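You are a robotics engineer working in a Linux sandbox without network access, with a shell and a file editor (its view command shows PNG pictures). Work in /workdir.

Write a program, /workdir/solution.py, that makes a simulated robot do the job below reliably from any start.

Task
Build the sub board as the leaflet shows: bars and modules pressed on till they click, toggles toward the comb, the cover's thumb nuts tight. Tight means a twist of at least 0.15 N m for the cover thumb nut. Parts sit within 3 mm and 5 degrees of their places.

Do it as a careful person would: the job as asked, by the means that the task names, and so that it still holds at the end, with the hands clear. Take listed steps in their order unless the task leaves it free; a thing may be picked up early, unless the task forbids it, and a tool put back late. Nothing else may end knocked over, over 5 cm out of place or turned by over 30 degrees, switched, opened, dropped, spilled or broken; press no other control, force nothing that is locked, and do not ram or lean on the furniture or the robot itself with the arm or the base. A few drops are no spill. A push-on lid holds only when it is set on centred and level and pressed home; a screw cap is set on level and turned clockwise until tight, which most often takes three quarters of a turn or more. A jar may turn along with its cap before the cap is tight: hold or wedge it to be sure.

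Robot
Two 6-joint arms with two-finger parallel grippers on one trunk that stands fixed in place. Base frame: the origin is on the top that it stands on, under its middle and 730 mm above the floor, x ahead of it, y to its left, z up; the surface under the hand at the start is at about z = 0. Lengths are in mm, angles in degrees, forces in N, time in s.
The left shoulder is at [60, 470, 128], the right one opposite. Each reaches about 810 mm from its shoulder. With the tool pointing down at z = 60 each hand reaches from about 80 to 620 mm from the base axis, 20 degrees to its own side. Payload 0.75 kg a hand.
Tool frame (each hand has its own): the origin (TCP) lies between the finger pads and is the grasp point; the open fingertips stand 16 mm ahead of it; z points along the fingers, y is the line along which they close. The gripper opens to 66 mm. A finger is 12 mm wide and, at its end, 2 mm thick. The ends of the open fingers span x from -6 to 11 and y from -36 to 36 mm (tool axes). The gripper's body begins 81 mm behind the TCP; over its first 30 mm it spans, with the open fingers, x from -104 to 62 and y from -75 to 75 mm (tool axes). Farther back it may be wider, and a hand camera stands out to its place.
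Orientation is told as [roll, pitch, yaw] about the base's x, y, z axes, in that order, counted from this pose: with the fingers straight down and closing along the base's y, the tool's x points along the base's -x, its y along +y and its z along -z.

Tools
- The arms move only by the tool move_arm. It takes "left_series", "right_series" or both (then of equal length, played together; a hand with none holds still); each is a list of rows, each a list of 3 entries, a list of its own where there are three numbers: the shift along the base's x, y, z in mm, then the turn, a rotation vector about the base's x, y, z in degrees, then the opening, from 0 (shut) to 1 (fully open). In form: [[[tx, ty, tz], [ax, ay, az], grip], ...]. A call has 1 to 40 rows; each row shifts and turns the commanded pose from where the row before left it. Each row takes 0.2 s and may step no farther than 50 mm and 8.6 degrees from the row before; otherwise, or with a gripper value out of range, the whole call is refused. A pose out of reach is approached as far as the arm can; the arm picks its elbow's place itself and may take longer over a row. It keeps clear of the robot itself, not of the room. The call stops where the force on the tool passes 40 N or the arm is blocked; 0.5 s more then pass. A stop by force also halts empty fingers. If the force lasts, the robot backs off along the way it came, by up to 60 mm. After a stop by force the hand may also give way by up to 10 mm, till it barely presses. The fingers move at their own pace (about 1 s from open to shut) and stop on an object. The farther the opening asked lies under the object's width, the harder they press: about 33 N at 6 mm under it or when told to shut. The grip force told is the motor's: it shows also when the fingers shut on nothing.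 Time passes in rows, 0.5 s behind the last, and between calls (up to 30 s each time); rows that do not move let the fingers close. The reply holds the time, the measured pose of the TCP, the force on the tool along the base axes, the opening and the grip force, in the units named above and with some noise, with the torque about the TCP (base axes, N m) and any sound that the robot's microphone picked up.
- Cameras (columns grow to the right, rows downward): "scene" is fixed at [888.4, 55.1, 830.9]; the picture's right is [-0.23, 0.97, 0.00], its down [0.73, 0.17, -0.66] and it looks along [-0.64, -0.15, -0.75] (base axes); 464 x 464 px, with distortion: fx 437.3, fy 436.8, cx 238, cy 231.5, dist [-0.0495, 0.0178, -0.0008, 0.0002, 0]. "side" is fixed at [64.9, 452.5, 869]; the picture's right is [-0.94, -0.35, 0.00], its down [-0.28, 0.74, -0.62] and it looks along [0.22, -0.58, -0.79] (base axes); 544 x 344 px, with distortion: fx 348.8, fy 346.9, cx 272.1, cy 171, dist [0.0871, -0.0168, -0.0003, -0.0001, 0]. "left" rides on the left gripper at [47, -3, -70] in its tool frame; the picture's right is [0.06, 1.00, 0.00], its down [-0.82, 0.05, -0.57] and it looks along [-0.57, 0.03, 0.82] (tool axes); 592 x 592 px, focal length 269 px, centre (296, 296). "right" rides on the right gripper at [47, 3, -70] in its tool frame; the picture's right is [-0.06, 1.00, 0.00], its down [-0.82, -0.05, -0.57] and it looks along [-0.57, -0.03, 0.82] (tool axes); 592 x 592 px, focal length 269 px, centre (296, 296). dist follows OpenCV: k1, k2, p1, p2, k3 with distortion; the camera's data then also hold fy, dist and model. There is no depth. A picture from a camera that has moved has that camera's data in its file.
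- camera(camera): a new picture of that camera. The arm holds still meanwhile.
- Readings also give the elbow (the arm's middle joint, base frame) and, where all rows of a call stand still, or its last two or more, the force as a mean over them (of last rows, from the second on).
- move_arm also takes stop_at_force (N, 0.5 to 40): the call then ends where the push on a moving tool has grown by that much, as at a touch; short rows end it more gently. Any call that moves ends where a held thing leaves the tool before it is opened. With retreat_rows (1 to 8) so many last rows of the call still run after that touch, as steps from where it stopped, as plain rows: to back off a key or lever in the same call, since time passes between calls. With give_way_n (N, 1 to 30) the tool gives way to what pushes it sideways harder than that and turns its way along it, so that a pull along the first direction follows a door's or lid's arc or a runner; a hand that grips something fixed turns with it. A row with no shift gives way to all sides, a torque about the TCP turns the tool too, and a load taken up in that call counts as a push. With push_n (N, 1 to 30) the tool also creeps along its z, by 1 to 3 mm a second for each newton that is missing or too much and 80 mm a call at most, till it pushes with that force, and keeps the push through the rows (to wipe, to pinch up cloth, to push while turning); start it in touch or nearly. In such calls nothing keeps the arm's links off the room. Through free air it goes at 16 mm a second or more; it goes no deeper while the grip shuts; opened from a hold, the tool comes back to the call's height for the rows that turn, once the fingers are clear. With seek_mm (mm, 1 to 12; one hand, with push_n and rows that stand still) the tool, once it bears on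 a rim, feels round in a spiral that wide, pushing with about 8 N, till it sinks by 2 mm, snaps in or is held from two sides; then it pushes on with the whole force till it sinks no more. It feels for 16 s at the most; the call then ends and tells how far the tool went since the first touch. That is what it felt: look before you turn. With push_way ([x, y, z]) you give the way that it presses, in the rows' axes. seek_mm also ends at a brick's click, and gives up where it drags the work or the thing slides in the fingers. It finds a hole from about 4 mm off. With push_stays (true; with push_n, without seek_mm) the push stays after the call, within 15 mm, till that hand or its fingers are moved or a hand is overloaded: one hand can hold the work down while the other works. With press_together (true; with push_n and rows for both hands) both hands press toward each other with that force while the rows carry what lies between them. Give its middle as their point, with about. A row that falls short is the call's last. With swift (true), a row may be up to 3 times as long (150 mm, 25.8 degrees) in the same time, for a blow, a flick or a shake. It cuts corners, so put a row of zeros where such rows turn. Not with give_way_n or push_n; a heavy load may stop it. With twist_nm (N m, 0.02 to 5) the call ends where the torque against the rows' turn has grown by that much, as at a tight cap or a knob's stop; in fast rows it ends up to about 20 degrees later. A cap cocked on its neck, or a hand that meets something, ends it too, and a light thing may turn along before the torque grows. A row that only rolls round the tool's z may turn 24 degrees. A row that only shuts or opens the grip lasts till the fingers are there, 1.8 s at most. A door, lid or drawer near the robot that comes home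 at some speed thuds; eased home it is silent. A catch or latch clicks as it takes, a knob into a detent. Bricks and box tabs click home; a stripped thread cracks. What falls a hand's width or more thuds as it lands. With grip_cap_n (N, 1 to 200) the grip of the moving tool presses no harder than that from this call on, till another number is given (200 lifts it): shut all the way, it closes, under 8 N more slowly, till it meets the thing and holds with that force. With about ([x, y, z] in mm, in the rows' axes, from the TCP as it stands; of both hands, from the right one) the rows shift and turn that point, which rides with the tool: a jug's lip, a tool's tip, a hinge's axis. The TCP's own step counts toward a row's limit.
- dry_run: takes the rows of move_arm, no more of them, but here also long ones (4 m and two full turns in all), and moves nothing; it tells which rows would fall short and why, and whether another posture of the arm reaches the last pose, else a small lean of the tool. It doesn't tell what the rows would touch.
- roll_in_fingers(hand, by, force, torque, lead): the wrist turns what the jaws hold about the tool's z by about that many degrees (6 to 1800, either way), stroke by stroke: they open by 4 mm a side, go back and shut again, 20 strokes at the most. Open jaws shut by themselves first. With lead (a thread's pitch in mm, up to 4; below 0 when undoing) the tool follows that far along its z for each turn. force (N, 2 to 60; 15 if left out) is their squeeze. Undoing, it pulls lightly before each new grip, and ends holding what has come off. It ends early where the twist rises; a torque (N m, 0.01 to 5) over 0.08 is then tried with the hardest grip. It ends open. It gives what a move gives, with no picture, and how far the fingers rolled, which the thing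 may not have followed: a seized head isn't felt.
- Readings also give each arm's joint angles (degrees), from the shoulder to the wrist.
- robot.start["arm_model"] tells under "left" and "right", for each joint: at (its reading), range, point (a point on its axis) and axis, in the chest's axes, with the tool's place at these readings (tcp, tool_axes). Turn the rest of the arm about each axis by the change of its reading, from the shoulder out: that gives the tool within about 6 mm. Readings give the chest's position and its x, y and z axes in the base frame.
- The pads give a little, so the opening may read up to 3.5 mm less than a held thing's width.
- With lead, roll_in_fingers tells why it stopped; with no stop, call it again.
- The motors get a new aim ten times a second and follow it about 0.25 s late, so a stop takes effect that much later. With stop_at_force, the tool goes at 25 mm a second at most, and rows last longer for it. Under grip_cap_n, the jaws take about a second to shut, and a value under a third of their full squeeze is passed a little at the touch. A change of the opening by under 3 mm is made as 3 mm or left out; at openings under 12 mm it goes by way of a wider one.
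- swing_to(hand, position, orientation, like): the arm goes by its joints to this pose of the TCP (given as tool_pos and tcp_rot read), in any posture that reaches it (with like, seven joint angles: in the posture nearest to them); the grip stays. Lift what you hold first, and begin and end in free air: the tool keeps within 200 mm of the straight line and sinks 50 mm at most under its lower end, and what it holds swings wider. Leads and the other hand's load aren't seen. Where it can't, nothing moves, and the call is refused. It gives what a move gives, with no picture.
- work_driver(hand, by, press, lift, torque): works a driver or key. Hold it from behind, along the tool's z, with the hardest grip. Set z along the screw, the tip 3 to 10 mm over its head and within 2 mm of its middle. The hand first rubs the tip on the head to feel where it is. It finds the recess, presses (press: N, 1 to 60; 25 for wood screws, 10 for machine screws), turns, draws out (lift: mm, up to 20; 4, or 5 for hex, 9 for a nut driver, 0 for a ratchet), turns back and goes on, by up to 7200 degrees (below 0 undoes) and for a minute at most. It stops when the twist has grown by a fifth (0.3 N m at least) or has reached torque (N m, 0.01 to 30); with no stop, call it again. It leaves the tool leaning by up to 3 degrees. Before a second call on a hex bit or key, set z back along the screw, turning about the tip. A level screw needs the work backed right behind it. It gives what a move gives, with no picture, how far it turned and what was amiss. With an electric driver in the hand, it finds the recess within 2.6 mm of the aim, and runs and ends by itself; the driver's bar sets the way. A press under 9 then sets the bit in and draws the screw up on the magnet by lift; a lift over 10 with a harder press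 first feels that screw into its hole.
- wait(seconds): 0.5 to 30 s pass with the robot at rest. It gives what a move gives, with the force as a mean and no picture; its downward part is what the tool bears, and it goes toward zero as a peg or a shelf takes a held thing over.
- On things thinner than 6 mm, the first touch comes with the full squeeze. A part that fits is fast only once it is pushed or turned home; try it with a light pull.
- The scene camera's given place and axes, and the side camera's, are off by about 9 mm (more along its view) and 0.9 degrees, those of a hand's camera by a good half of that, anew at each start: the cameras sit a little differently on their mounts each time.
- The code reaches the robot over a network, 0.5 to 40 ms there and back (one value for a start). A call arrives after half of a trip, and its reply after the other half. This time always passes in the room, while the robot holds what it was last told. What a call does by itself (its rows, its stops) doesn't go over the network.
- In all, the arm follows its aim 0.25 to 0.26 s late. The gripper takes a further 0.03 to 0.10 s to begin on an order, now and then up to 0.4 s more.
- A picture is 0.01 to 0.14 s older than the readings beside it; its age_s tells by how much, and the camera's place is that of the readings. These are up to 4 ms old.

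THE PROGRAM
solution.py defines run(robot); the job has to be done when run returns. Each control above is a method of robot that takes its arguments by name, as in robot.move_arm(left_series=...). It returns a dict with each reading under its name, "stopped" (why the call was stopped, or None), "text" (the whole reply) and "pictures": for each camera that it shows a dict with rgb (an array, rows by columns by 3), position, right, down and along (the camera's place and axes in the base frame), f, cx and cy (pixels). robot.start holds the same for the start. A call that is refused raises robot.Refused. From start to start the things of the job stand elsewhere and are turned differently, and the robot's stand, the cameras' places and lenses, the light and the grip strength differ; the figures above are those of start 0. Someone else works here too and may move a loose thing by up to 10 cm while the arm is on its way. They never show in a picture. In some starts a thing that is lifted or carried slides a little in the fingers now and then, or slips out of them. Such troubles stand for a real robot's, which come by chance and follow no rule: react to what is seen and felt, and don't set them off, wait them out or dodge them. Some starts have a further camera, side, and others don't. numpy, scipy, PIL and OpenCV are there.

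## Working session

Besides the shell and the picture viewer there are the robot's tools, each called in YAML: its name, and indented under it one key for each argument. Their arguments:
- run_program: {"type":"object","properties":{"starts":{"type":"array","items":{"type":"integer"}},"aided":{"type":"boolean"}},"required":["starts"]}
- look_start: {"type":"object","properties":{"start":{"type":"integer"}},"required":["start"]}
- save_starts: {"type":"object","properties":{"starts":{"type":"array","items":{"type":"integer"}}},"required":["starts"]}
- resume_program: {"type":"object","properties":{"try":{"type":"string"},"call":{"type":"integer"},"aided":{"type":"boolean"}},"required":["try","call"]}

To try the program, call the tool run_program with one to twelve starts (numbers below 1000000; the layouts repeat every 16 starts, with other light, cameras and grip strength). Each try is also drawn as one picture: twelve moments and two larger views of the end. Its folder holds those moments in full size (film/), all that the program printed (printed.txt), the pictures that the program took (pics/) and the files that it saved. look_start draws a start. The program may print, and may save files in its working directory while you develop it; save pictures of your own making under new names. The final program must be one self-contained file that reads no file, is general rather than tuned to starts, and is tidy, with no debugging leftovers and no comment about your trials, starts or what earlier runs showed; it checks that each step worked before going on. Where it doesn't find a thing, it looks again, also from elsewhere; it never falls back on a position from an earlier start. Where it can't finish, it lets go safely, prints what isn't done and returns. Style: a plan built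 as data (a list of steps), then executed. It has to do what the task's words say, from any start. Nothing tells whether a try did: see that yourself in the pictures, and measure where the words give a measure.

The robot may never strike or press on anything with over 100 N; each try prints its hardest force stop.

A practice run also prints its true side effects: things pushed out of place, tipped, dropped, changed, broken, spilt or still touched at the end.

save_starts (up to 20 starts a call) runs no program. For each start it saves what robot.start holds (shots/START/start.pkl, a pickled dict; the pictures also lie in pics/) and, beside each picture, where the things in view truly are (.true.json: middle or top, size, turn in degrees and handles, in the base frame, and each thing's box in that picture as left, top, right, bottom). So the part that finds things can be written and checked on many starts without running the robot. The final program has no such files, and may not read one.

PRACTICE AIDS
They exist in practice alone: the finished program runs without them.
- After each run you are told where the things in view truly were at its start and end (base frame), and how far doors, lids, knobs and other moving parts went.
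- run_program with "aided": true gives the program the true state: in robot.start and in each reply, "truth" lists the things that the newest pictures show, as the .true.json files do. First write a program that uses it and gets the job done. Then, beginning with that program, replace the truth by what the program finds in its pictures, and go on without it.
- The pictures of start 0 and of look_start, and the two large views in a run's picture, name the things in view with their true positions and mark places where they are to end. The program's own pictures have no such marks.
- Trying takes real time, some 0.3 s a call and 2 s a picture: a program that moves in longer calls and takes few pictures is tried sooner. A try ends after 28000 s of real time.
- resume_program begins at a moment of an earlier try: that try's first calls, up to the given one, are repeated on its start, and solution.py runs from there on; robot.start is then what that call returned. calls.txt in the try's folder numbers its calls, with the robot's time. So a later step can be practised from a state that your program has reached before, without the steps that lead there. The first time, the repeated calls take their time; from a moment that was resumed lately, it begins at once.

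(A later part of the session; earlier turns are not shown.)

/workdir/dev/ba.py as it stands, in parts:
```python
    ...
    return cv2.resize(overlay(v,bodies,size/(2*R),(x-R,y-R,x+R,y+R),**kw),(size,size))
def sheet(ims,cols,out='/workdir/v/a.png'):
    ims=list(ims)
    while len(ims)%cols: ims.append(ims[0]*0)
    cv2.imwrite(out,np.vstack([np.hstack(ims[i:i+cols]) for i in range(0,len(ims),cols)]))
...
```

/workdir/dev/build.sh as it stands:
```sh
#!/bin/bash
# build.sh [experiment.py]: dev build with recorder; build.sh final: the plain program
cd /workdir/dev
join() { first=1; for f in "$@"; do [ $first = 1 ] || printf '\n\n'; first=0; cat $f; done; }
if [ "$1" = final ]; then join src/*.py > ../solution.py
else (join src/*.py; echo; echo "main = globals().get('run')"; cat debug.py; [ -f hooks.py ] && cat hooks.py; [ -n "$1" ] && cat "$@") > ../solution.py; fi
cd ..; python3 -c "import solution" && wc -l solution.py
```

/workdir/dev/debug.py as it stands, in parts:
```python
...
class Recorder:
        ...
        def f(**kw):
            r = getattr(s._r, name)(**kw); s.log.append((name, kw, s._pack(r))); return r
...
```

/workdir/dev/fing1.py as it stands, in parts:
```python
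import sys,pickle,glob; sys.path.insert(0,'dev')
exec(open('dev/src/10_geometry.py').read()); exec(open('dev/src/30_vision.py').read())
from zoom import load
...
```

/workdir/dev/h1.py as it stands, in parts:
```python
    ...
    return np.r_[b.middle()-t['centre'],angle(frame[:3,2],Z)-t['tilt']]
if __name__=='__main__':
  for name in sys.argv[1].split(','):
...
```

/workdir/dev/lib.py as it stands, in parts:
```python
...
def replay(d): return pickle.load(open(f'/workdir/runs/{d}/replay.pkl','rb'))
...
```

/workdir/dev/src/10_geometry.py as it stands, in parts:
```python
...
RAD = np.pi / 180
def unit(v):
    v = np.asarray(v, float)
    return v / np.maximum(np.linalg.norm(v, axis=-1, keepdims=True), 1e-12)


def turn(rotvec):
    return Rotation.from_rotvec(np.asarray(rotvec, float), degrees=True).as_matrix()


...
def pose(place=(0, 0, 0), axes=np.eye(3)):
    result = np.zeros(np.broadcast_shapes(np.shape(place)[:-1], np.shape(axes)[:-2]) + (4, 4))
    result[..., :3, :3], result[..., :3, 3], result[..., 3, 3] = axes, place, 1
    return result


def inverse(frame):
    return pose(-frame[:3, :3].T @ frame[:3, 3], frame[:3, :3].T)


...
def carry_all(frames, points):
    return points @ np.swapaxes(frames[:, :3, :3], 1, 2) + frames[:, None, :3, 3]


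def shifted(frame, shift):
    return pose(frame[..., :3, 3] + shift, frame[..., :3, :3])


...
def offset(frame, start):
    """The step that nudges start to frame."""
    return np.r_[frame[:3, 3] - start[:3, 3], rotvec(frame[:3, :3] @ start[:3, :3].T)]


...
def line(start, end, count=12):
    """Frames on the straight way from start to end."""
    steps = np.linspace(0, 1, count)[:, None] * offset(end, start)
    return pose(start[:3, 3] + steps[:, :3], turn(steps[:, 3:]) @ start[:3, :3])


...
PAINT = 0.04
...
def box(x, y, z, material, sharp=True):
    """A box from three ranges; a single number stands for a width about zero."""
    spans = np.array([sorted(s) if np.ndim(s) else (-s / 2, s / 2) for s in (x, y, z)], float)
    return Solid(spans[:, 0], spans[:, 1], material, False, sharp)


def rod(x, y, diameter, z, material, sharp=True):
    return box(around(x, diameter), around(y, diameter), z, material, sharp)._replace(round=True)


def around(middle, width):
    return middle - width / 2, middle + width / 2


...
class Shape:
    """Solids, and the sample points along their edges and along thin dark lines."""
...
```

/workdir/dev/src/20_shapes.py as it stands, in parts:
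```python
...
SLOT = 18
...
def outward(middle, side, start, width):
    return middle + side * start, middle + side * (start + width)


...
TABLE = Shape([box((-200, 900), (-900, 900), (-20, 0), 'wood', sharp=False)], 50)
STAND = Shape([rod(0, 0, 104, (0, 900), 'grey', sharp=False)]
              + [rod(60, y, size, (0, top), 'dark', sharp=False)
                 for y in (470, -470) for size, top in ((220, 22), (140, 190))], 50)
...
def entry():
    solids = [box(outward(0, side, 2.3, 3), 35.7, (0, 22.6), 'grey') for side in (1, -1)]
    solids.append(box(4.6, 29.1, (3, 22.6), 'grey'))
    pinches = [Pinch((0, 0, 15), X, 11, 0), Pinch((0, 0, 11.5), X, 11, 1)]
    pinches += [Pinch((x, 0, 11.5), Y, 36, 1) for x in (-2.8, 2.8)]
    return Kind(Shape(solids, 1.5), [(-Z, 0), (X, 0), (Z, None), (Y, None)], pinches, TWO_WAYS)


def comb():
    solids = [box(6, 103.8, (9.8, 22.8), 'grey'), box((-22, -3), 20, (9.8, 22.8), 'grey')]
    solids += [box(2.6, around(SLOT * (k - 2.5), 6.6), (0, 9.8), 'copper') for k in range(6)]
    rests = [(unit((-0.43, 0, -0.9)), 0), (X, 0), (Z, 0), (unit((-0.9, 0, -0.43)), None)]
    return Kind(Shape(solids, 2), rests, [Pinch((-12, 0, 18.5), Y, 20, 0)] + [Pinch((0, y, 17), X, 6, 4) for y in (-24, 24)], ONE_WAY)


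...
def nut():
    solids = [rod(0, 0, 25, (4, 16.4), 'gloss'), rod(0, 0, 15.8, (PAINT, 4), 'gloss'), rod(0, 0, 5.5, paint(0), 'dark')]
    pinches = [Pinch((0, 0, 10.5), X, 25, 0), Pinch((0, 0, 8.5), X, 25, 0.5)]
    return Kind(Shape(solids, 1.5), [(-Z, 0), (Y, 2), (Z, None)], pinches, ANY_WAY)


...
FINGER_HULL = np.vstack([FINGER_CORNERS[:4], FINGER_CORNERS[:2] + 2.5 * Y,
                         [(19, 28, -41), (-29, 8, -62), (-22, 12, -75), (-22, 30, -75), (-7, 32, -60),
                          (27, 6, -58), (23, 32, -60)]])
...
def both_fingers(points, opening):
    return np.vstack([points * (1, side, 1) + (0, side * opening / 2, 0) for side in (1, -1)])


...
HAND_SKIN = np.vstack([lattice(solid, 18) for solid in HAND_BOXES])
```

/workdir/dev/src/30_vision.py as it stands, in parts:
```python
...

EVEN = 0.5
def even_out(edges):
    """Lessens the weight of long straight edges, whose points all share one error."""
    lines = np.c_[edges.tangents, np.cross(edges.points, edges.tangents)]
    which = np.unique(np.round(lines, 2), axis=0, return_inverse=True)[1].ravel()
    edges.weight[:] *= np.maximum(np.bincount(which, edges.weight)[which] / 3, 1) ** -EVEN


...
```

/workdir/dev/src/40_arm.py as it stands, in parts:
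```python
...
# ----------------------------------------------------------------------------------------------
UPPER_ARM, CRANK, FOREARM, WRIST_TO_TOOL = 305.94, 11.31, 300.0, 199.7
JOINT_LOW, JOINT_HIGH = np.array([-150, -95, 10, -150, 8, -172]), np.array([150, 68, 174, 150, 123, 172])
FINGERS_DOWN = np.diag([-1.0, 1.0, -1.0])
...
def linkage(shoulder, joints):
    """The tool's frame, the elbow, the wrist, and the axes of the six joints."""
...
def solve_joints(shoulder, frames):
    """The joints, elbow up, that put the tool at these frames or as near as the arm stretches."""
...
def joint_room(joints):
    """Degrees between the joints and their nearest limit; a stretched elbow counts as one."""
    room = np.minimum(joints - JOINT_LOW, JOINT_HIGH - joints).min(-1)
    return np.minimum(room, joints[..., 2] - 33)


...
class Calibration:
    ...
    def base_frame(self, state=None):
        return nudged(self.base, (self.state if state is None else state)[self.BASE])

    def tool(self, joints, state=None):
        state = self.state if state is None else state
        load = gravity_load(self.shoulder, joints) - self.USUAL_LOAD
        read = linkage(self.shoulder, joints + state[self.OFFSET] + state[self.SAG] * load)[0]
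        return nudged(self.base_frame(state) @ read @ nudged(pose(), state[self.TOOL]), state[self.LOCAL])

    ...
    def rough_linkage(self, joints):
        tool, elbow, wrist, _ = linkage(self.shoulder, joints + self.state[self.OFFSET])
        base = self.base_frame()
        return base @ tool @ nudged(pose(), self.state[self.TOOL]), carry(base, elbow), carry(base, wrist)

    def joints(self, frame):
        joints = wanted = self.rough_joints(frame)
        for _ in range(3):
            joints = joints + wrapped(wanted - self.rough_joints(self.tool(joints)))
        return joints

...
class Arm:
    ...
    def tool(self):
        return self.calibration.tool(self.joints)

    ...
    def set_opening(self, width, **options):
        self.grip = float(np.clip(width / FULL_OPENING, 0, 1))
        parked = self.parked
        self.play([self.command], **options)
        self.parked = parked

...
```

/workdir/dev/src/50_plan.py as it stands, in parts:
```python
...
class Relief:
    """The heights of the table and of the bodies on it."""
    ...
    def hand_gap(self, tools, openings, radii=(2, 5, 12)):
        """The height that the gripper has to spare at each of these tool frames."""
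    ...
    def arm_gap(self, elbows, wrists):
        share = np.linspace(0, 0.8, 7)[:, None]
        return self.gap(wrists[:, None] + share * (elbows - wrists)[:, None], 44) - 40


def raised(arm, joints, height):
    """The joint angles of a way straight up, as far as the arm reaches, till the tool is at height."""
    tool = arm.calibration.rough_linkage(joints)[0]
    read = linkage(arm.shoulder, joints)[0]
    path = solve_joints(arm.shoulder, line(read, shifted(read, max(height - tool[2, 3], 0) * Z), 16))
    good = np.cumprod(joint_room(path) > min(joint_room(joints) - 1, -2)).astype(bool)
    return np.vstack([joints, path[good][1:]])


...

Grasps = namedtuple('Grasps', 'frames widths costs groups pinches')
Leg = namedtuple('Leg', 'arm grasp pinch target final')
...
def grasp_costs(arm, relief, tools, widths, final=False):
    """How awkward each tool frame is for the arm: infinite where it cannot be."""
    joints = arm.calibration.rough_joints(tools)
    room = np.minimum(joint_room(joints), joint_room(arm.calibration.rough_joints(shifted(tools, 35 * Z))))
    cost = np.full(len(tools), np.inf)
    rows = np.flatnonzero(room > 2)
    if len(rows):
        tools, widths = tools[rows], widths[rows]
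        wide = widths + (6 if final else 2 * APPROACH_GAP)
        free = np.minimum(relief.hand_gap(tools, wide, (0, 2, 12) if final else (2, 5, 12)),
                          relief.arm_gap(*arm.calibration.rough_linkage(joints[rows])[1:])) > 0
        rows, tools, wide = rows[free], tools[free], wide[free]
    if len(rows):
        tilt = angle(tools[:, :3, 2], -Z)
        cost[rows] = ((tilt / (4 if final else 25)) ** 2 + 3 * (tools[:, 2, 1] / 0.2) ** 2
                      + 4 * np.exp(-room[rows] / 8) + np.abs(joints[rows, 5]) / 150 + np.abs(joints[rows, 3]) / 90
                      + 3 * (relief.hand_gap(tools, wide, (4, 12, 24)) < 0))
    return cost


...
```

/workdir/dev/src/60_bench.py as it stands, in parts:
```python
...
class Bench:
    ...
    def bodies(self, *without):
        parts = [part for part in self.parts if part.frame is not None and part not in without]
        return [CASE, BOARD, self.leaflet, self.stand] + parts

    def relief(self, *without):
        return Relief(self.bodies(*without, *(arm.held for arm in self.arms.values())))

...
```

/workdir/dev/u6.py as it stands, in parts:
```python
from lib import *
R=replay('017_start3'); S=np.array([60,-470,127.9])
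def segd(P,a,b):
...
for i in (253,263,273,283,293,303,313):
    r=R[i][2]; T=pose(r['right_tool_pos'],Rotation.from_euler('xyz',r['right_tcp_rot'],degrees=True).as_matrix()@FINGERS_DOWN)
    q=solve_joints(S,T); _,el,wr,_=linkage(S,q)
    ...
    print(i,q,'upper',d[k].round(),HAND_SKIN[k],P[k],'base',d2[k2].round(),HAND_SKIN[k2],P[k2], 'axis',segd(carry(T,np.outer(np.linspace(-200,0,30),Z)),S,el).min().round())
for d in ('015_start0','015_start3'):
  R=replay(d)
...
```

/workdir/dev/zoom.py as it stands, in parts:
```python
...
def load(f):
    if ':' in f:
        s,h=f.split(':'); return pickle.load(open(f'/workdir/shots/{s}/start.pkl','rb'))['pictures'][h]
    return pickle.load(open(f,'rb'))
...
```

run_program:
  starts: [0]
  aided: true

```text
start 0: the program ran to its end; ended at 57 s after 1400 calls; force stops 0; side effects: none; picture: runs/018_start0/film.png
truly, at the start (base frame, mm): comb busbar middle [426.0, -113.0, 30.0], turned -90.0 degrees; cable entry middle [149.0, -305.0, 12.0], turned -32.0 degrees; cable entry middle [243.0, -320.0, 27.0], turned 101.0 degrees; cable entry middle [226.0, -472.0, 27.0], turned -3.0 degrees; sub board cover middle [408.0, -373.0, 43.0], turned -90.0 degrees; main switch middle [484.0, 183.0, 33.0], turned -83.0 degrees; earth leakage breaker middle [408.0, 112.0, 55.0], turned -90.0 degrees; twenty five amp breaker middle [263.0, 152.0, 55.0], turned -90.0 degrees; twenty amp breaker middle [263.0, 277.0, 55.0], turned -90.0 degrees; twenty amp breaker middle [263.0, 87.0, 55.0], turned -90.0 degrees; ten amp breaker middle [408.0, 272.0, 55.0], turned -90.0 degrees; six amp breaker middle [263.0, 215.0, 55.0], turned -90.0 degrees; blank module middle [448.0, 37.0, 51.0], turned -90.0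 degrees; earth bar middle [479.0, -207.0, 22.0], turned 37.0 degrees; neutral bar middle [474.0, -29.0, 22.0], turned -9.0 degrees; cover thumb nut middle [226.0, -560.0, 9.0], turned 144.0 degrees
truly, at the end (base frame, mm): comb busbar middle [426.0, -113.0, 30.0], turned -90.0 degrees; cable entry middle [149.0, -305.0, 12.0], turned -32.0 degrees; cable entry middle [243.0, -320.0, 27.0], turned 101.0 degrees; cable entry middle [226.0, -472.0, 27.0], turned -3.0 degrees; sub board cover middle [408.0, -373.0, 43.0], turned -90.0 degrees; main switch middle [484.0, 183.0, 33.0], turned -83.0 degrees; earth leakage breaker middle [408.0, 112.0, 55.0], turned -90.0 degrees; twenty five amp breaker middle [263.0, 152.0, 55.0], turned -90.0 degrees; twenty amp breaker middle [263.0, 277.0, 55.0], turned -90.0 degrees; twenty amp breaker middle [263.0, 87.0, 55.0], turned -90.0 degrees; ten amp breaker middle [408.0, 272.0, 55.0], turned -90.0 degrees; six amp breaker middle [263.0, 215.0, 55.0], turned -90.0 degrees; blank module middle [448.0, 37.0, 51.0], turned -90.0 degrees; earth bar middle [479.0, -207.0, 22.0], turned 37.0 degrees; neutral bar middle [474.0, -29.0, 22.0], turned -9.0 degrees; cover thumb nut middle [226.0, -560.0, 9.0], turned 144.0 degrees
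every row is in reach
every row is in reach
every row is in reach
every row is in reach
every row is in reach
right hand would fall short: row 9 (row 9: the arm would meet the robot's body; short by 31.0 mm and 0.0 degrees; no clear posture reaches the last pose from here)
every row is in reach
every row is in reach
every row is in reach
every row is in reach
```

```bash
cd /workdir/dev; cat > u8.py <<'E'
from lib import *
from collections import Counter
from scipy.optimize import minimize
D=pickle.load(open('/workdir/runs/018_start0/dry.pkl','rb'))
print(Counter((s,m,re.sub(r'[\d.]+ (mm|deg)','N',t)[:90]) for s,m,T,t in D).most_common(8))
def segd(P,a,b):
    ab=(b-a)[:,None]; t=np.clip(((P-a[:,None])*ab).sum(2)/(ab*ab).sum(2),0,1); return np.linalg.norm(P-a[:,None]-t[...,None]*ab,axis=2)
def data(mode):
    rows=[(s,T,'body' in t) for s,m,T,t in D if m==mode and ('every row' in t or 'short: row 9 (row 9: the arm would meet' in t)]
    S=np.array([[60,470 if s=='left' else -470,127.9] for s,T,b in rows]); T=np.array([r[1] for r in rows]); y=np.array([r[2] for r in rows])
    q=solve_joints(S,T); _,el,wr,_=linkage(S,q); return S,T,y,q,el,wr
def best(f,y):
    o=np.argsort(f); e=np.cumsum(~y[o])+y.sum()-np.cumsum(y[o]); return f'err {e.min()}/{len(y)} at {f[o][e.argmin()]:.0f}; max blocked {f[y].max():.0f} p98 {np.percentile(f[y],98):.0f} min free {f[~y].min():.0f}'
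if __name__=='__main__':
    S,T,y,q,el,wr=data('base'); print(y.mean())
    P=carry_all(T,HAND_SKIN); A=carry_all(T,np.outer(np.linspace(-200,0,21),Z))
    print('skin-upper',best(segd(P,S,el).min(1),y)); print('skin-col',best(segd(P,S*[1,1,0],S).min(1),y)); print('axis',best(segd(A,S,el).min(1),y)); print('j3',best(-q[:,2],y))
    def gap(p):
        up=S+[0,0,p[1]]
        return np.minimum.reduce([segd(P,S*[1,1,0],up).min(1)-p[0],segd(P,S,el).min(1)-p[2],segd(A,S,el).min(1)-p[3]])
    r=minimize(lambda p:np.logaddexp(0,np.where(y,1,-1)*gap(p)/3).sum(),[85,0,70,140],method='Nelder-Mead'); print(r.x,r.fun,best(gap(r.x),y))
    S,T,y,q,el,wr=data('pole'); print(y.mean()); P=carry_all(T,HAND_SKIN); A=carry_all(T,np.outer(np.linspace(-200,0,21),Z))
    print('skin',best(np.hypot(P[...,0],P[...,1]).min(1),y)); print('axis',best(np.hypot(A[...,0],A[...,1]).min(1),y))
    for z in ((0,60),(60,130),(130,200)):
        m=(T[:,2,3]>z[0])&(T[:,2,3]<z[1]); print(z,y[m].mean(),best(np.hypot(P[m][...,0],P[m][...,1]).min(1),y[m]) if y[m].any() else '')
E
python3 u8.py
```

```text
[(('right', 'base', 'every row is in reach'), 571), (('right', 'base', "right hand would fall short: row 9 (row 9: the arm would meet the robot's body; short by N"), 328), (('left', 'pole', 'every row is in reach'), 305), (('right', 'pole', 'every row is in reach'), 53), (('right', 'pole', 'right hand would fall short: row 7, 8, 9 (row 7: the arm would meet the other arm; short b'), 47), (('left', 'pole', "left hand would fall short: row 9 (row 9: the arm would meet the robot's body; short by N "), 43), (('right', 'pole', 'right hand would fall short: row 6, 7, 8, 9 (row 6: the arm would meet the other arm; shor'), 34), (('right', 'pole', 'right hand would fall short: row 8, 9 (row 8: the arm would meet the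 other arm; short by N'), 7)]
0.36484983314794217
skin-upper err 283/899 at 69; max blocked 124 p98 109 min free 33
skin-col err 260/899 at 85; max blocked 127 p98 116 min free 33
axis err 291/899 at 150; max blocked 179 p98 171 min free 122
j3 err 234/899 at -155; max blocked -140 p98 -142 min free -165
[ 77.47   0.    63.63 127.9 ] 1142.5011471414782 err 274/899 at -5; max blocked 41 p98 28 min free -44
0.11166253101736973
skin err 40/403 at 7; max blocked 50 p98 33 min free 3
axis err 41/403 at 21; max blocked 96 p98 88 min free 22
(0, 60) 0.2523364485981308 err 6/107 at 25; max blocked 50 p98 40 min free 4
(60, 130) 0.09271523178807947 err 10/151 at 9; max blocked 27 p98 26 min free 3
(130, 200) 0.027586206896551724 err 4/145 at 3; max blocked 7 p98 6 min free 3
```

```bash
cd /workdir/dev; cat > u9.py <<'E'
from u8 import *
S,T,y,q,el,wr=data('base')
r=np.hypot(*(T[:,:2,3]-S[:,:2]).T); z=T[:,2,3]; rw=np.hypot(*(wr-S)[:,:2].T)
im=np.full((800,1200,3),255,np.uint8)
for k,(a,b,na) in enumerate(((r,z,'r z'),(q[:,0],q[:,2],'j1 j3'),(q[:,2],q[:,4],'j3 j5'),(q[:,5],q[:,2],'j6 j3'),(rw,wr[:,2],'rw zw'),(q[:,0],r,'j1 r'))):
    ox,oy=k%3*400,k//3*400
    for u,v,l in zip(a,b,y): cv2.circle(im,(int(ox+20+360*(u-a.min())/np.ptp(a)),int(oy+380-350*(v-b.min())/np.ptp(b))),2,(0,0,255) if l else (0,160,0),-1)
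    cv2.putText(im,f'{na} {a.min():.0f}..{a.max():.0f} {b.min():.0f}..{b.max():.0f}',(ox+10,oy+18),0,.55,(0,0,0),1)
cv2.imwrite('/workdir/v/a.png',im)
E
python3 u9.py | tail -1 | cut -c1-10
```

```text
[(('right'
```

View /workdir/v/a.png

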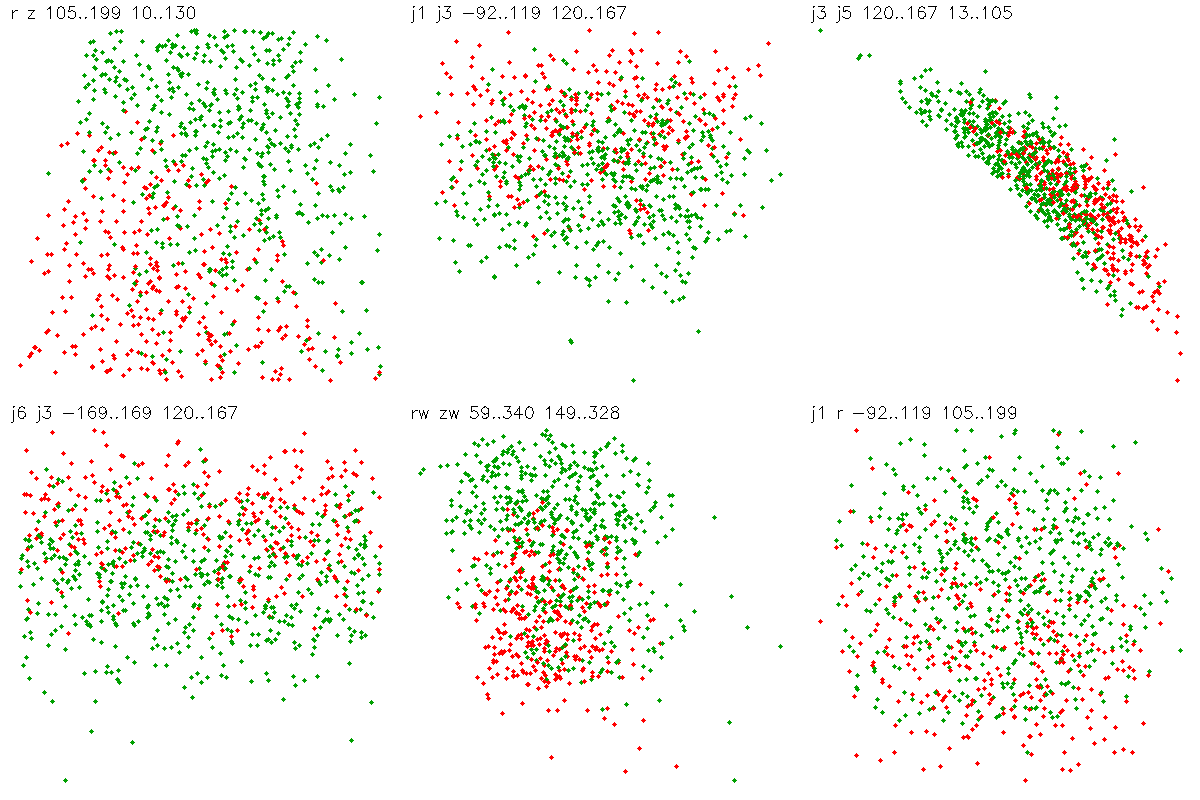

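```bash
cd /workdir/dev; cat > u9.py <<'E'
from u8 import *
S,T,y,q,el,wr=data('base'); rng=np.random.default_rng(0)
def rel(P): return P-S[:,None]*[1,1,0]
def cyl(P,R,H): a=np.hypot(P[...,0],P[...,1])-R; b=P[...,2]-H; return np.hypot(np.maximum(a,0),np.maximum(b,0))+np.minimum(np.maximum(a,b),0)
def boxd(P,c,h,H): g=np.stack([np.abs(P[...,0]-c[0])-h[0],np.abs(P[...,1]-c[1])-h[1],P[...,2]-H],-1); return np.linalg.norm(np.maximum(g,0),axis=-1)+np.minimum(g.max(-1),0)
P=rel(carry_all(T,np.vstack([HAND_SKIN,both_fingers(FINGER_HULL,66)])))
def loss(g): return np.logaddexp(0,np.where(y,1,-1)*g/3).sum()
for nm,f,x0 in (('skin cyl',lambda p:cyl(P,p[0],p[1]).min(1)-p[2],[60,100,20]),('skin box',lambda p:boxd(P,p[:2],p[2:4],p[4]).min(1)-p[5],[5,5,60,60,100,20])):
    r=minimize(lambda p:loss(f(p)),x0,method='Powell',options=dict(maxiter=8)); print(nm,r.x,r.fun,best(f(r.x),y))
for K in (1,2,3,4):
  bst=None
  for tr in range(4):
    def f(p):
        c=p[6:].reshape(K,4); d=boxd(rel(carry_all(T,c[:,:3])),p[:2],np.abs(p[2:4]),p[4])-c[:,3]; return -np.log(np.exp(-d/2).sum(1)+1e-300)*2
    x0=np.r_[0,0,30,30,80,0,np.c_[rng.normal(size=(K,2))*20,rng.uniform(-130,0,K),np.full(K,70)].ravel()]
    r=minimize(lambda p:loss(f(p))+1e-4*((p-x0)**2).sum(),x0,method='BFGS',options=dict(maxiter=150))
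    if bst is None or r.fun<bst[0]: bst=r.fun,r.x,best(f(r.x),y)
  print(K,bst[0],bst[1][:5],bst[1][6:].reshape(K,4).round().tolist(),bst[2])
E
python3 u9.py | tail -n +2
```

```text
skin cyl [94.6  59.39 24.52] 191.22748237221617 err 76/899 at 0; max blocked 29 p98 8 min free -11
skin box [-7.8  -2.51 47.87 30.46 18.81 82.  ] 178.92202047230225 err 64/899 at -0; max blocked 13 p98 9 min free -16
1 310.0403449121314 [-9.75 -3.68 20.25  8.89 35.38] [[-3.0, -2.0, -53.0, 161.0]] err 106/899 at 2; max blocked 20 p98 10 min free -32
2 188.88974849166067 [-2.29 -2.87 27.71 19.68 34.08] [[-2.0, 27.0, -41.0, 126.0], [-0.0, -35.0, -34.0, 122.0]] err 72/899 at -2; max blocked 18 p98 13 min free -16
3 130.77425820739643 [-0.92 -2.48 29.11 21.77 28.88] [[-7.0, -15.0, -124.0, 170.0], [-0.0, 35.0, -22.0, 112.0], [4.0, -42.0, -5.0, 102.0]] err 51/899 at -1; max blocked 14 p98 7 min free -15
4 116.76784149689466 [-0.54 -2.55 29.46 22.34 28.89] [[2.0, -41.0, -64.0, 125.0], [3.0, -42.0, 4.0, 95.0], [-8.0, 8.0, -114.0, 160.0], [1.0, 35.0, -15.0, 107.0]] err 41/899 at -0; max blocked 11 p98 5 min free -9
```

```bash
cd /workdir/dev; cat > u10.py <<'E'
from u8 import *
S,T,y,q,el,wr=data('base')
def rel(P): return P-S[:,None]*[1,1,0]
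def loss(g): return np.logaddexp(0,np.where(y,1,-1)*g/3).sum()
def boxd(P,h,H): g=np.stack([np.abs(P[...,0])-h[0],np.abs(P[...,1])-h[1],P[...,2]-H],-1); return np.linalg.norm(np.maximum(g,0),axis=-1)+np.minimum(g.max(-1),0)
def f(p):
    c=np.array([[0,s*p[3],p[4],p[5]] for s in (1,-1)]+[[0,s*p[6],p[7],p[8]] for s in (1,-1)]+[[p[9],0,p[10],p[11]]])
    return (boxd(rel(carry_all(T,c[:,:3])),np.abs(p[:2]),p[2])-c[:,3]).min(1)
x0=np.array([30,22,29,40,0,95,40,-64,125,-8,-114,160.])
r=minimize(lambda p:loss(f(p))+1e-3*((p-x0)**2).sum(),x0,method='Powell'); print(r.x,r.fun,best(f(r.x),y))
g=f(r.x.round()); print([(a,round(y[(g>a)&(g<a+4)].mean(),2)) for a in range(-12,16,4)])
for d,ii in (('017_start3',(253,263,273,283,293,303,313)),('015_start3',(108,118,125))):
  R=replay(d); T=np.array([pose(R[i][2]['right_tool_pos'],Rotation.from_euler('xyz',R[i][2]['right_tcp_rot'],degrees=True).as_matrix()@FINGERS_DOWN) for i in ii]); S=np.tile([60,-470,128],(len(T),1)); print(f(r.x))
S,T,y,q,el,wr=data('pole'); P=carry_all(T,np.vstack([HAND_SKIN,both_fingers(FINGER_HULL,66)])); rr=np.hypot(P[...,0],P[...,1])
def f(p): return np.minimum((np.hypot(np.maximum(rr-p[0],0),np.maximum(P[...,2]-p[1],0))).min(1)-p[2],rr.min(1)-p[3])
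r=minimize(lambda p:loss(f(p)),[40,30,20,5],method='Powell'); print(r.x,r.fun,best(f(r.x),y))
E
python3 u10.py | tail -n +2
```

```text
[  32.16   22.3    32.57   34.94   -3.14   96.56   36.63  -54.25  117.87   -8.86 -119.64  159.43] 121.86611469658493 err 45/899 at -1; max blocked 12 p98 5 min free -15
[(-12, np.float64(0.89)), (-8, np.float64(0.95)), (-4, np.float64(0.63)), (0, np.float64(0.29)), (4, np.float64(0.1)), (8, np.float64(0.04)), (12, np.float64(0.0))]
[-3.25  3.15 -1.07 -0.04  0.66  1.67 14.47]
[-1.89 -1.46  7.93]
[ -4.92 110.44  33.07   1.11] 45.12568297655271 err 15/403 at -3; max blocked 20 p98 17 min free -3
```

```bash
cd /workdir/dev
python3 - <<'E'
p='src/30_vision.py'; s=open(p).read()
s=s.replace("EVEN = 0.5\n","").replace("** -EVEN","** -0.75")
open(p,'w').write(s)

p='src/20_shapes.py'; s=open(p).read()
s=s.replace("""STAND = Shape([rod(0, 0, 104, (0, 900), 'grey', sharp=False)]
""","""STAND = Shape([rod(0, 0, size, (0, top), 'grey', sharp=False) for size, top in ((104, 60), (50, 900))]
""")
s=s.replace("""    solids = [box(outward(0, side, 2.3, 3), 35.7, (0, 22.6), 'grey') for side in (1, -1)]
    solids.append(box(4.6, 29.1, (3, 22.6), 'grey'))""","""    solids = [box(outward(0, side, 2.2, 3.15), 35.3, (0.1, 22.4), 'grey') for side in (1, -1)]
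    solids.append(box(4.4, 29, (3.2, 22.4), 'grey'))""")
s=s.replace("""    solids = [rod(0, 0, 25, (4, 16.4), 'gloss'), rod(0, 0, 15.8, (PAINT, 4), 'gloss')""","""    solids = [rod(0, 0, 24.9, (4, 16), 'gloss'), rod(0, 0, 15.9, (PAINT, 4), 'gloss')""")
s=s.replace("""    solids = [box(6, 103.8, (9.8, 22.8), 'grey'), box((-22, -3), 20, (9.8, 22.8), 'grey')]
    solids += [box(2.6, around(SLOT * (k - 2.5), 6.6), (0, 9.8), 'copper') for k in range(6)]""","""    solids = [box(5.9, 103.7, (9.5, 22.6), 'grey'), box((-21.8, -2.95), 19.8, (9.5, 22.6), 'grey')]
    solids += [box(3, around(SLOT * (k - 2.5), 6.7), (0, 9.5), 'copper') for k in range(6)]""")
s+='''HAND_BALLS = np.array([(0, side * y, z, size) for y, z, size in ((35, -3, 96.5), (36.5, -54, 118)) for side in (1, -1)]
                      + [(-9, 0, -120, 159.5)])
ARM_FOOT = np.array([32, 22.5, 32.5])
'''
open(p,'w').write(s)

p='src/50_plan.py'; s=open(p).read()
old=s[s.index("def raised("):s.index("Grasps = namedtuple")]
new='''def foot_room(arm, tools):
    """How far the hand keeps outside the zone that the robot guards about the arm's own foot."""
    balls = carry_all(inverse(arm.calibration.base_frame()) @ tools, HAND_BALLS[:, :3]) - arm.shoulder * (1, 1, 0)
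    balls[..., :2] = np.abs(balls[..., :2])
    return (np.linalg.norm(np.maximum(balls - ARM_FOOT, 0), axis=2) - HAND_BALLS[:, 3]).min(1)


def trunk_room(arm, tools, points=HAND_SKIN):
    """How far these points of the tool keep from the robot's trunk."""
    points = carry_all(inverse(arm.calibration.base_frame()) @ tools, np.vstack([points, FINGER_HULL[:1]]))
    return (np.hypot(points[..., 0], points[..., 1]) - np.where(points[..., 2] < 130, 60, 35)).min(1)


def raised(arm, joints, height):
    """The joint angles of a way up till the tool is at height: straight, but drawn in where the reach ends."""
    read = linkage(arm.shoulder, joints)[0]
    frames = line(read, shifted(read, max(height - arm.calibration.rough_linkage(joints)[0][2, 3], 0) * Z), 16)
    wrists = frames[:, :3, 3] - WRIST_TO_TOOL * frames[:, :3, 2] - arm.shoulder
    reach = max(LONGEST_REACH, np.linalg.norm(wrists[0]))
    out = np.hypot(wrists[:, 0], wrists[:, 1])
    excess = np.maximum(out - np.sqrt(reach ** 2 - wrists[:, 2] ** 2), 0)
    path = solve_joints(arm.shoulder, shifted(frames, -excess[:, None] * unit(wrists * (1, 1, 0))))
    path = np.unwrap(np.vstack([joints, path[1:]]), period=360, axis=0)
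    return np.clip(path, np.minimum(JOINT_LOW, joints), np.maximum(JOINT_HIGH, joints))


def air_way(arm, end, relief, load):
    """Legs from where the arm is to the joint angles end: up, across and down. load rides with the tool."""
    best, bulk = None, HAND_SKIN if load is None else np.vstack([HAND_SKIN, load])
    for height in range(40, 341, 20):
        up, down = raised(arm, arm.joints, height), raised(arm, end, height)[::-1]
        share = np.linspace(0, 1, 12 + int(np.abs(down[0] - up[-1]).max() / 2))[:, None]
        for bow in (0, 6, 12, 20):
            across = up[-1] + share * (down[0] - up[-1])
            across[:, 0] += np.sign(arm.shoulder[1]) * bow * np.sin(np.pi * share[:, 0])
            tools, elbows, wrists = arm.calibration.rough_linkage(across)
            room = trunk_room(arm, tools, bulk)
            if room.min() >= min(25, room[0] - 3, room[-1] - 3):
                break
        gap = min(relief.hand_gap(tools, arm.opening, (12, 12, 24)).min(), relief.arm_gap(elbows, wrists).min(),
                  foot_room(arm, tools).min() + 20, np.inf if load is None else relief.gap(carry_all(tools, load), 12).min())
        if best is None or gap > best[0] + 1:
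            best = gap, [leg for leg in (up, across, down) if np.abs(leg[-1] - leg[0]).max() > 0.02]
        if gap > 26:
            break
    return best


'''
s=s.replace(old,new)
s=s.replace("""                          relief.arm_gap(*arm.calibration.rough_linkage(joints[rows])[1:])) > 0
        rows, tools, wide = rows[free], tools[free], wide[free]""","""                          relief.arm_gap(*arm.calibration.rough_linkage(joints[rows])[1:])) > 0
        own = np.minimum(foot_room(arm, tools), trunk_room(arm, tools))
        free &= own > 0
        rows, tools, wide, own = rows[free], tools[free], wide[free], own[free]""")
s=s.replace("""                      + 3 * (relief.hand_gap(tools, wide, (4, 12, 24)) < 0))""","""                      + 3 * (relief.hand_gap(tools, wide, (4, 12, 24)) < 0) + 8 * np.exp(-own / 6)
                      + np.maximum(-np.sign(arm.shoulder[1]) * tools[:, 1, 3] - 100, 0) / 40)""")
open(p,'w').write(s)

p='src/40_arm.py'; s=open(p).read()
s=s.replace("UPPER_ARM, CRANK, FOREARM, WRIST_TO_TOOL = 305.94, 11.31, 300.0, 199.7\n","UPPER_ARM, CRANK, FOREARM, WRIST_TO_TOOL, LONGEST_REACH = 305.94, 11.31, 300.0, 199.7, 590.0\n")
open(p,'w').write(s)

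p='src/60_bench.py'; s=open(p).read()
s=s.replace("""        return Relief(self.bodies(*without, *(arm.held for arm in self.arms.values())))""","""        bodies = self.bodies(*without, *(arm.held for arm in self.arms.values()))
        return Relief([body for body in bodies if body is not self.stand])""")
open(p,'w').write(s)
E
cat t12.py; cat all5.sh
```

```text
exec(open('lib.py').read())
class Fake: pass
for n in map(int,sys.argv[1:]):
    vs,bases,R=survey(n); F=pickle.load(open(f'found{n}.pkl','rb')); parts=make_parts()
    rb=Fake(); rb.start=R[0][2]; b=Bench.__new__(Bench); b.arms={s:Arm(rb,s,bases[s]) for s in ('left','right')}; b.parts=parts; b.leaflet=LEAFLET; b.stand=Body('stand',STAND,bases['right'])
    for p in parts: p.frame=F[p.name]
    print('layout',n)
    for st in make_plan():
        if all(p.frame is None for p in parts if st.name in p.name and not p.seated): continue
        out=[]; t=time.time()
        for _ in range(7):
            p,leg=choose(b,st,[])
            if leg is None: out.append('NO ROUTE at %s tilt %d'%(p.middle().round(),angle(p.frame[:3,2],Z))); break
            tg=leg.target; a=p.frame@leg.grasp; c=tg@leg.grasp
            out.append('%s%s p%d %d>%d %s'%('' if st.name in p.name else 'MOVE '+p.name+' ',leg.arm.side[0],[q is leg.pinch for q in p.kind.pinches].index(True),angle(a[:3,2],-Z),angle(c[:3,2],-Z),'G' if leg.final else carry(tg,p.shape.middle).round().astype(int)[:2]))
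            p.frame=tg
            if leg.final: break
        p.frame=st.goal; p.seated=True
        if len(out)>2 or 'NO' in out[0]: print('  %-12s'%(p.name[:12]),' | '.join(out))
(python3 t5.py 0 1 2 3 4 5 6 7 > o1.txt &  python3 t5.py 8 9 10 11 12 13 14 15 > o2.txt; wait); python3 ev.py
```

```bash
cd /workdir/dev; (python3 t12.py 0 1 2 3 4 5 6 7 > o1.txt 2>&1 & python3 t12.py 8 9 10 11 12 13 14 15 > o2.txt 2>&1; wait); cat o1.txt o2.txt | cut -c1-210
```

```text
layout 0
  earth bar    r p1 14>14 [ 120 -140] | r p1 45>45 [ 120 -240] | r p0 44>45 [ 120 -140] | r p0 0>0 G
  neutral bar  r p6 29>59 [ 120 -240] | r p0 44>45 [ 120 -140] | r p0 0>0 G
  main switch  l p5 14>14 [120 220] | l p0 44>45 [120 220] | l p0 0>0 G
  cover thumb  r p1 30>60 [ 430 -480] | r p0 44>45 [ 350 -480] | r p0 0>0 G
layout 1
  neutral bar  r p1 30>60 [ 120 -240] | r p0 44>45 [ 120 -140] | r p0 0>0 G
  main switch  l p0 0>0 [120 220] | l p0 44>45 [120  60] | r p0 0>0 G
layout 2
  cable entry  NO ROUTE at [ 181. -521.   11.] tilt 0
  main switch  l p4 14>14 [120 220] | l p0 44>45 [120 -40] | r p0 0>0 G
layout 3
  cable entry  NO ROUTE at [ 196. -483.   26.] tilt 0
  earth bar    r p1 0>0 [ 120 -140] | r p1 45>45 [ 120 -240] | r p0 44>45 [ 120 -140] | r p0 0>0 G
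layout 4
  earth bar    r p1 0>0 [ 120 -140] | r p1 45>45 [ 120 -240] | r p0 44>45 [ 120 -140] | r p0 0>0 G
  neutral bar  r p1 0>0 [ 120 -140] | r p1 45>44 [ 120 -240] | r p0 44>45 [ 120 -140] | r p0 0>0 G
  main switch  NO ROUTE at [526. 196.  28.] tilt 108
layout 5
  cable entry  NO ROUTE at [ 165. -386.   11.] tilt 0
  earth bar    r p1 45>45 [ 120 -240] | r p0 44>45 [ 120 -140] | r p0 0>0 G
  neutral bar  NO ROUTE at [ 442. -280.   22.] tilt 89
  main switch  l p0 0>0 [120 220] | l p0 44>45 [120 220] | l p0 0>0 G
layout 6
  earth bar    r p1 0>0 [ 280 -330] | r p1 45>44 [ 120 -240] | r p0 44>45 [ 280 -330] | r p0 0>0 G
  neutral bar  r p2 30>59 [ 280 -330] | r p0 44>45 [ 280 -330] | r p0 0>0 G
  main switch  l p0 0>0 [120 220] | l p0 44>45 [120 220] | l p0 0>0 G
  comb busbar  NO ROUTE at [ 466. -110.   22.] tilt 25
layout 7
  earth bar    r p1 0>0 [ 120 -140] | r p1 45>44 [ 120 -240] | r p0 44>45 [ 120 -140] | r p0 0>0 G
  neutral bar  NO ROUTE at [501. -22.  22.] tilt 89
layout 8
layout 9
  cable entry  NO ROUTE at [ 165. -361.    5.] tilt 90
  earth bar    r p1 0>0 [ 120 -140] | r p1 45>45 [ 120 -240] | r p0 44>45 [ 120 -140] | r p0 0>0 G
  neutral bar  MOVE blank module l p0 14>14 [120  60] | l p3 15>14 [ 120 -140] | r p4 44>45 [ 120 -240] | r p0 44>45 [ 120 -140] | r p0 0>0 G
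  main switch  l p4 14>14 [120 160] | l p0 44>45 [120 240] | l p0 0>0 G
layout 10
  neutral bar  r p2 15>14 [ 120 -240] | r p1 29>60 [ 120 -240] | r p0 44>45 [ 120 -240] | r p0 0>0 G
  comb busbar  NO ROUTE at [ 425. -180.   22.] tilt 24
  cover thumb  NO ROUTE at [ 171. -390.    9.] tilt 5
layout 11
  cable entry  NO ROUTE at [ 162. -345.    2.] tilt 90
  earth bar    r p1 15>14 [ 120 -240] | r p1 29>60 [ 120 -240] | r p0 44>45 [ 120 -240] | r p0 0>0 G
  neutral bar  MOVE blank module l p0 14>14 [120  60] | r p2 29>60 [ 120 -240] | r p0 44>45 [ 120 -240] | r p0 0>0 G
  main switch  l p0 0>0 [120 240] | l p0 44>45 [120 160] | l p0 0>0 G
layout 12
  neutral bar  r p6 30>59 [ 120 -240] | r p0 44>45 [ 120 -140] | r p0 0>0 G
  comb busbar  NO ROUTE at [411. -69.  21.] tilt 24
  cover thumb  NO ROUTE at [ 171. -412.    8.] tilt 0
layout 13
  earth bar    l p3 44>44 [120 200] | l p0 44>45 [120 120] | l p0 0>0 G
  neutral bar  r p2 29>60 [ 120 -240] | r p0 44>45 [ 120 -240] | r p0 0>0 G
layout 14
  cable entry  NO ROUTE at [ 192. -485.   26.] tilt 0
  neutral bar  r p1 15>14 [ 120 -140] | r p1 45>44 [ 120 -240] | r p0 44>45 [ 120 -140] | r p0 0>0 G
layout 15
  neutral bar  MOVE blank module l p0 14>14 [120  60] | r p1 15>14 [ 120 -140] | r p4 44>45 [ 120 -240] | r p0 44>45 [ 120 -140] | r p0 0>0 G
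  main switch  l p0 15>14 [120 160] | l p0 44>45 [120 240] | l p0 0>0 G
```

```bash
cd /workdir/dev; cat > x7.py <<'E'
def main(robot):
    rng=np.random.default_rng(1); arm=Arm(robot,'right',pose()); S=arm.shoulder; Ts=[]
    while len(Ts)<450:
        a=rng.uniform(-60,85)*RAD; u=np.array([np.cos(a),np.sin(a),0])
        ax=turn(rng.uniform(-5,55)*np.cross(Z,u))@turn(np.r_[rng.normal(size=2)*14,0])@turn(rng.uniform(0,360)*Z)@FINGERS_DOWN
        T=pose(S*[1,1,0]+rng.uniform(115,185)*u+rng.uniform(12,48)*Z,ax); q=solve_joints(S,T)
        if joint_room(q)<2 or not -22<foot_room(arm,T[None])[0]<12: continue
        qs=solve_joints(S,shifted(T,u*90+80*Z))
        if joint_room(qs)>-3: Ts.append((T,qs))
    out=[]
    for actual,grip,n in ((66,1.0,450),(66,0.3,100),(20,0.3,450)):
        arm.set_opening(actual)
        for T,qs in Ts[:n]:
            fr=list(linkage(S,np.linspace(arm.joints,qs,9)[1:])[0])+[T]; rows=[]; c=arm.command
            for f in fr: s=offset(f,c); rows.append([s[:3].tolist(),s[3:].tolist(),grip]); c=f
            out.append((actual,grip,T,robot.dry_run(right_series=rows)['text']))
    pickle.dump(out,open('dry.pkl','wb'))
def dummy(): pass
_main=main
def main(robot):
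    Arm.assume_command=lambda a:(setattr(a,'command',a.reading),setattr(a,'guessing',True))
    _main(robot)
E
./build.sh x7.py
```

```text
2100 solution.py
```

run_program:
  starts: [0]
  aided: true

```text
start 0: the program ran to its end; ended at 43 s after 1003 calls; force stops 0; side effects: none; picture: runs/019_start0/film.png
truly, at the start (base frame, mm): comb busbar middle [426.0, -113.0, 30.0], turned -90.0 degrees; cable entry middle [149.0, -305.0, 12.0], turned -32.0 degrees; cable entry middle [243.0, -320.0, 27.0], turned 101.0 degrees; cable entry middle [226.0, -472.0, 27.0], turned -3.0 degrees; sub board cover middle [408.0, -373.0, 43.0], turned -90.0 degrees; main switch middle [484.0, 183.0, 33.0], turned -83.0 degrees; earth leakage breaker middle [408.0, 112.0, 55.0], turned -90.0 degrees; twenty five amp breaker middle [263.0, 152.0, 55.0], turned -90.0 degrees; twenty amp breaker middle [263.0, 277.0, 55.0], turned -90.0 degrees; twenty amp breaker middle [263.0, 87.0, 55.0], turned -90.0 degrees; ten amp breaker middle [408.0, 272.0, 55.0], turned -90.0 degrees; six amp breaker middle [263.0, 215.0, 55.0], turned -90.0 degrees; blank module middle [448.0, 37.0, 51.0], turned -90.0 degrees; earth bar middle [479.0, -207.0, 22.0], turned 37.0 degrees; neutral bar middle [474.0, -29.0, 22.0], turned -9.0 degrees; cover thumb nut middle [226.0, -560.0, 9.0], turned 144.0 degrees
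truly, at the end (base frame, mm): comb busbar middle [426.0, -113.0, 30.0], turned -90.0 degrees; cable entry middle [149.0, -305.0, 12.0], turned -32.0 degrees; cable entry middle [243.0, -320.0, 27.0], turned 101.0 degrees; cable entry middle [226.0, -472.0, 27.0], turned -3.0 degrees; sub board cover middle [408.0, -373.0, 43.0], turned -90.0 degrees; main switch middle [484.0, 183.0, 33.0], turned -83.0 degrees; earth leakage breaker middle [408.0, 112.0, 55.0], turned -90.0 degrees; twenty five amp breaker middle [263.0, 152.0, 55.0], turned -90.0 degrees; twenty amp breaker middle [263.0, 277.0, 55.0], turned -90.0 degrees; twenty amp breaker middle [263.0, 87.0, 55.0], turned -90.0 degrees; ten amp breaker middle [408.0, 272.0, 55.0], turned -90.0 degrees; six amp breaker middle [263.0, 215.0, 55.0], turned -90.0 degrees; blank module middle [448.0, 37.0, 51.0], turned -90.0 degrees; earth bar middle [479.0, -207.0, 22.0], turned 37.0 degrees; neutral bar middle [474.0, -29.0, 22.0], turned -9.0 degrees; cover thumb nut middle [226.0, -560.0, 9.0], turned 144.0 degrees
```

```bash
cd /workdir/dev; cat > u10.py <<'E'
from lib import *
from scipy.optimize import minimize
D=pickle.load(open('/workdir/runs/019_start0/dry.pkl','rb')); D0=[(66,.5,T,t) for s,m,T,t in pickle.load(open('/workdir/runs/018_start0/dry.pkl','rb')) if m=='base']
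L=np.array(['body' in d[3] for d in D]); print(L[:450].mean(),L[550:].mean(),(L[:100]!=L[450:550]).sum(),(L[:450]&~L[550:]).sum(),(~L[:450]&L[550:]).sum())
def best(f,y):
    o=np.argsort(f); e=np.cumsum(~y[o])+y.sum()-np.cumsum(y[o]); return f'err {e.min()}/{len(y)} at {f[o][e.argmin()]:.0f}; max blocked {f[y].max():.0f} p98 {np.percentile(f[y],98):.0f} min free {f[~y].min():.0f}'
A=[d for d in D[:450]+D[550:]+D0 if 'every' in d[3] or 'short: row 9 (row 9: the arm would meet the robot' in d[3]]
T=np.array([d[2] for d in A]); y=np.array(['body' in d[3] for d in A]); op=np.array([d[0] for d in A]); S=np.array([60,-470,0.])
def loss(g): return np.logaddexp(0,np.where(y,1,-1)*g/2).sum()
def boxd(P,c,h,H): g=np.stack([np.abs(P[...,0]-c)-h[0],np.abs(P[...,1])-h[1],P[...,2]-H],-1); return np.linalg.norm(np.maximum(g,0),axis=-1)+np.minimum(g.max(-1),0)
def W(c): return np.einsum('nij,nkj->nki',T[:,:3,:3],c)+T[:,None,:3,3]-S
# physical: hand points vs plate box + column box, one margin
fing=np.array([[3,1,16],[3,20,-26],[-25,10,-60],[20,30,-60.]])
PF=W(np.concatenate([fing*[1,s,1]+np.outer(op/2*s,Y)[:,None] for s in (1,-1)],1)); PH=carry_all(T,HAND_SKIN[::3])-S
P=np.concatenate([PF,PH],1)
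def f(p): return np.minimum(boxd(P,p[0],p[1:3],p[3]),boxd(P,p[4],p[5:7],p[7])).min(1)-p[8]
for x0 in ([0,100,100,10,0,60,60,100,20],[-10,50,30,20,0,30,30,60,80]):
    r=minimize(lambda p:loss(f(p)),x0,method='Powell',options=dict(maxiter=10)); print(r.x,r.fun,best(f(r.x),y))
def g(p):
    c=np.array([[0,s*p[4],p[5],p[6]] for s in (1,-1)]+[[0,s*p[7],p[8],p[9]] for s in (1,-1)]+[[p[10],0,p[11],p[12]]]+[[p[15],0,p[16],p[17]]])
    C=np.tile(c[:,:3],(len(T),1,1)); C[:,:2,1]+=np.outer((op-66)/2*p[13],[1,-1]); C[:,2:4,1]+=np.outer((op-66)/2*p[14],[1,-1])
    return (boxd(W(C),p[3],np.abs(p[:2]),p[2])-c[:,3]).min(1)
x0=np.array([32,22,32,0,35,-3,96,36,-54,118,-9,-120,159,.5,.5,-70,-100,100.])
r=minimize(lambda p:loss(g(p))+1e-3*((p-x0)**2).sum(),x0,method='Powell'); print(r.x,r.fun,best(g(r.x),y))
E
python3 u10.py
```

```text
0.5222222222222223 0.2866666666666667 1 116 10
[ -3.34 100.02  58.26  73.37   3.15  60.92  83.96  82.79  15.58] 584.739697975172 err 207/1799 at -1; max blocked 27 p98 9 min free -15
[-19.88  -9.02  42.26  51.21  13.16  29.97  31.11  40.23  71.78] 667.6300280430265 err 214/1799 at -0; max blocked 14 p98 10 min free -24
[  46.05   26.12   44.48   -7.39   33.76   -0.21   84.3    36.3   -52.53  104.88   -7.99 -170.18  175.27    1.9     0.82  -59.67 -106.87   95.47] 362.1147664333019 err 131/1799 at 1; max blocked 18 p98 4 min free -20
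```

```bash
cd /workdir/dev; python3 - <<'E'
p='src/20_shapes.py'; s=open(p).read()
s=s[:s.index('HAND_BALLS =')]
s+='''# The robot keeps these balls off each arm's foot: x, y, the share of the opening that adds to y, z, and radius.
HAND_BALLS = np.array([(0, side * y, side * share, z, radius) for side in (1, -1)
                       for y, share, z, radius in ((0.5, 0.5, 0, 84.5), (9, 0.41, -52.5, 105))]
                      + [(-8, 0, 0, -170, 175), (-60, 0, 0, -107, 95.5)])
ARM_FOOT = box((-53.5, 38.5), 52, (0, 44.5), 'dark')
'''
open(p,'w').write(s)
p='src/50_plan.py'; s=open(p).read()
old=s[s.index("def foot_room("):s.index("def trunk_room(")]
new='''def foot_room(arm, tools, openings):
    """How far the hand keeps outside the zone that the robot guards about the arm's own foot."""
    tools = inverse(arm.calibration.base_frame()) @ tools
    balls = carry_all(tools, HAND_BALLS[:, [0, 1, 3]]) - arm.shoulder * (1, 1, 0)
    balls += tools[:, None, :3, 1] * (np.reshape(openings, (-1, 1)) * HAND_BALLS[:, 2])[..., None]
    return (np.linalg.norm(balls - np.clip(balls, ARM_FOOT.low, ARM_FOOT.high), axis=2) - HAND_BALLS[:, 4]).min(1)


'''
s=s.replace(old,new).replace("foot_room(arm, tools).min() + 20","foot_room(arm, tools, arm.opening).min() + 20")
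s=s.replace("np.minimum(foot_room(arm, tools), trunk_room(arm, tools))\n        free &= own > 0","np.minimum(foot_room(arm, tools, wide), trunk_room(arm, tools))\n        free &= own > -6")
s=s.replace("8 * np.exp(-own / 6)","5 * np.exp(-own / 6)")
open(p,'w').write(s)
E
(python3 t12.py 2 3 5 9 > o1.txt 2>&1 & python3 t12.py 10 11 12 14 > o2.txt 2>&1; wait); cat o1.txt o2.txt | grep -E "layout|entry|thumb|Err" | cut -c1-210
```

```text
layout 2
layout 3
layout 5
layout 9
  cable entry  r p3 0>0 [ 300 -280] | r p2 44>45 [ 120 -160] | r p0 0>0 G
layout 10
layout 11
  cable entry  NO ROUTE at [ 162. -345.    2.] tilt 90
layout 12
layout 14
```

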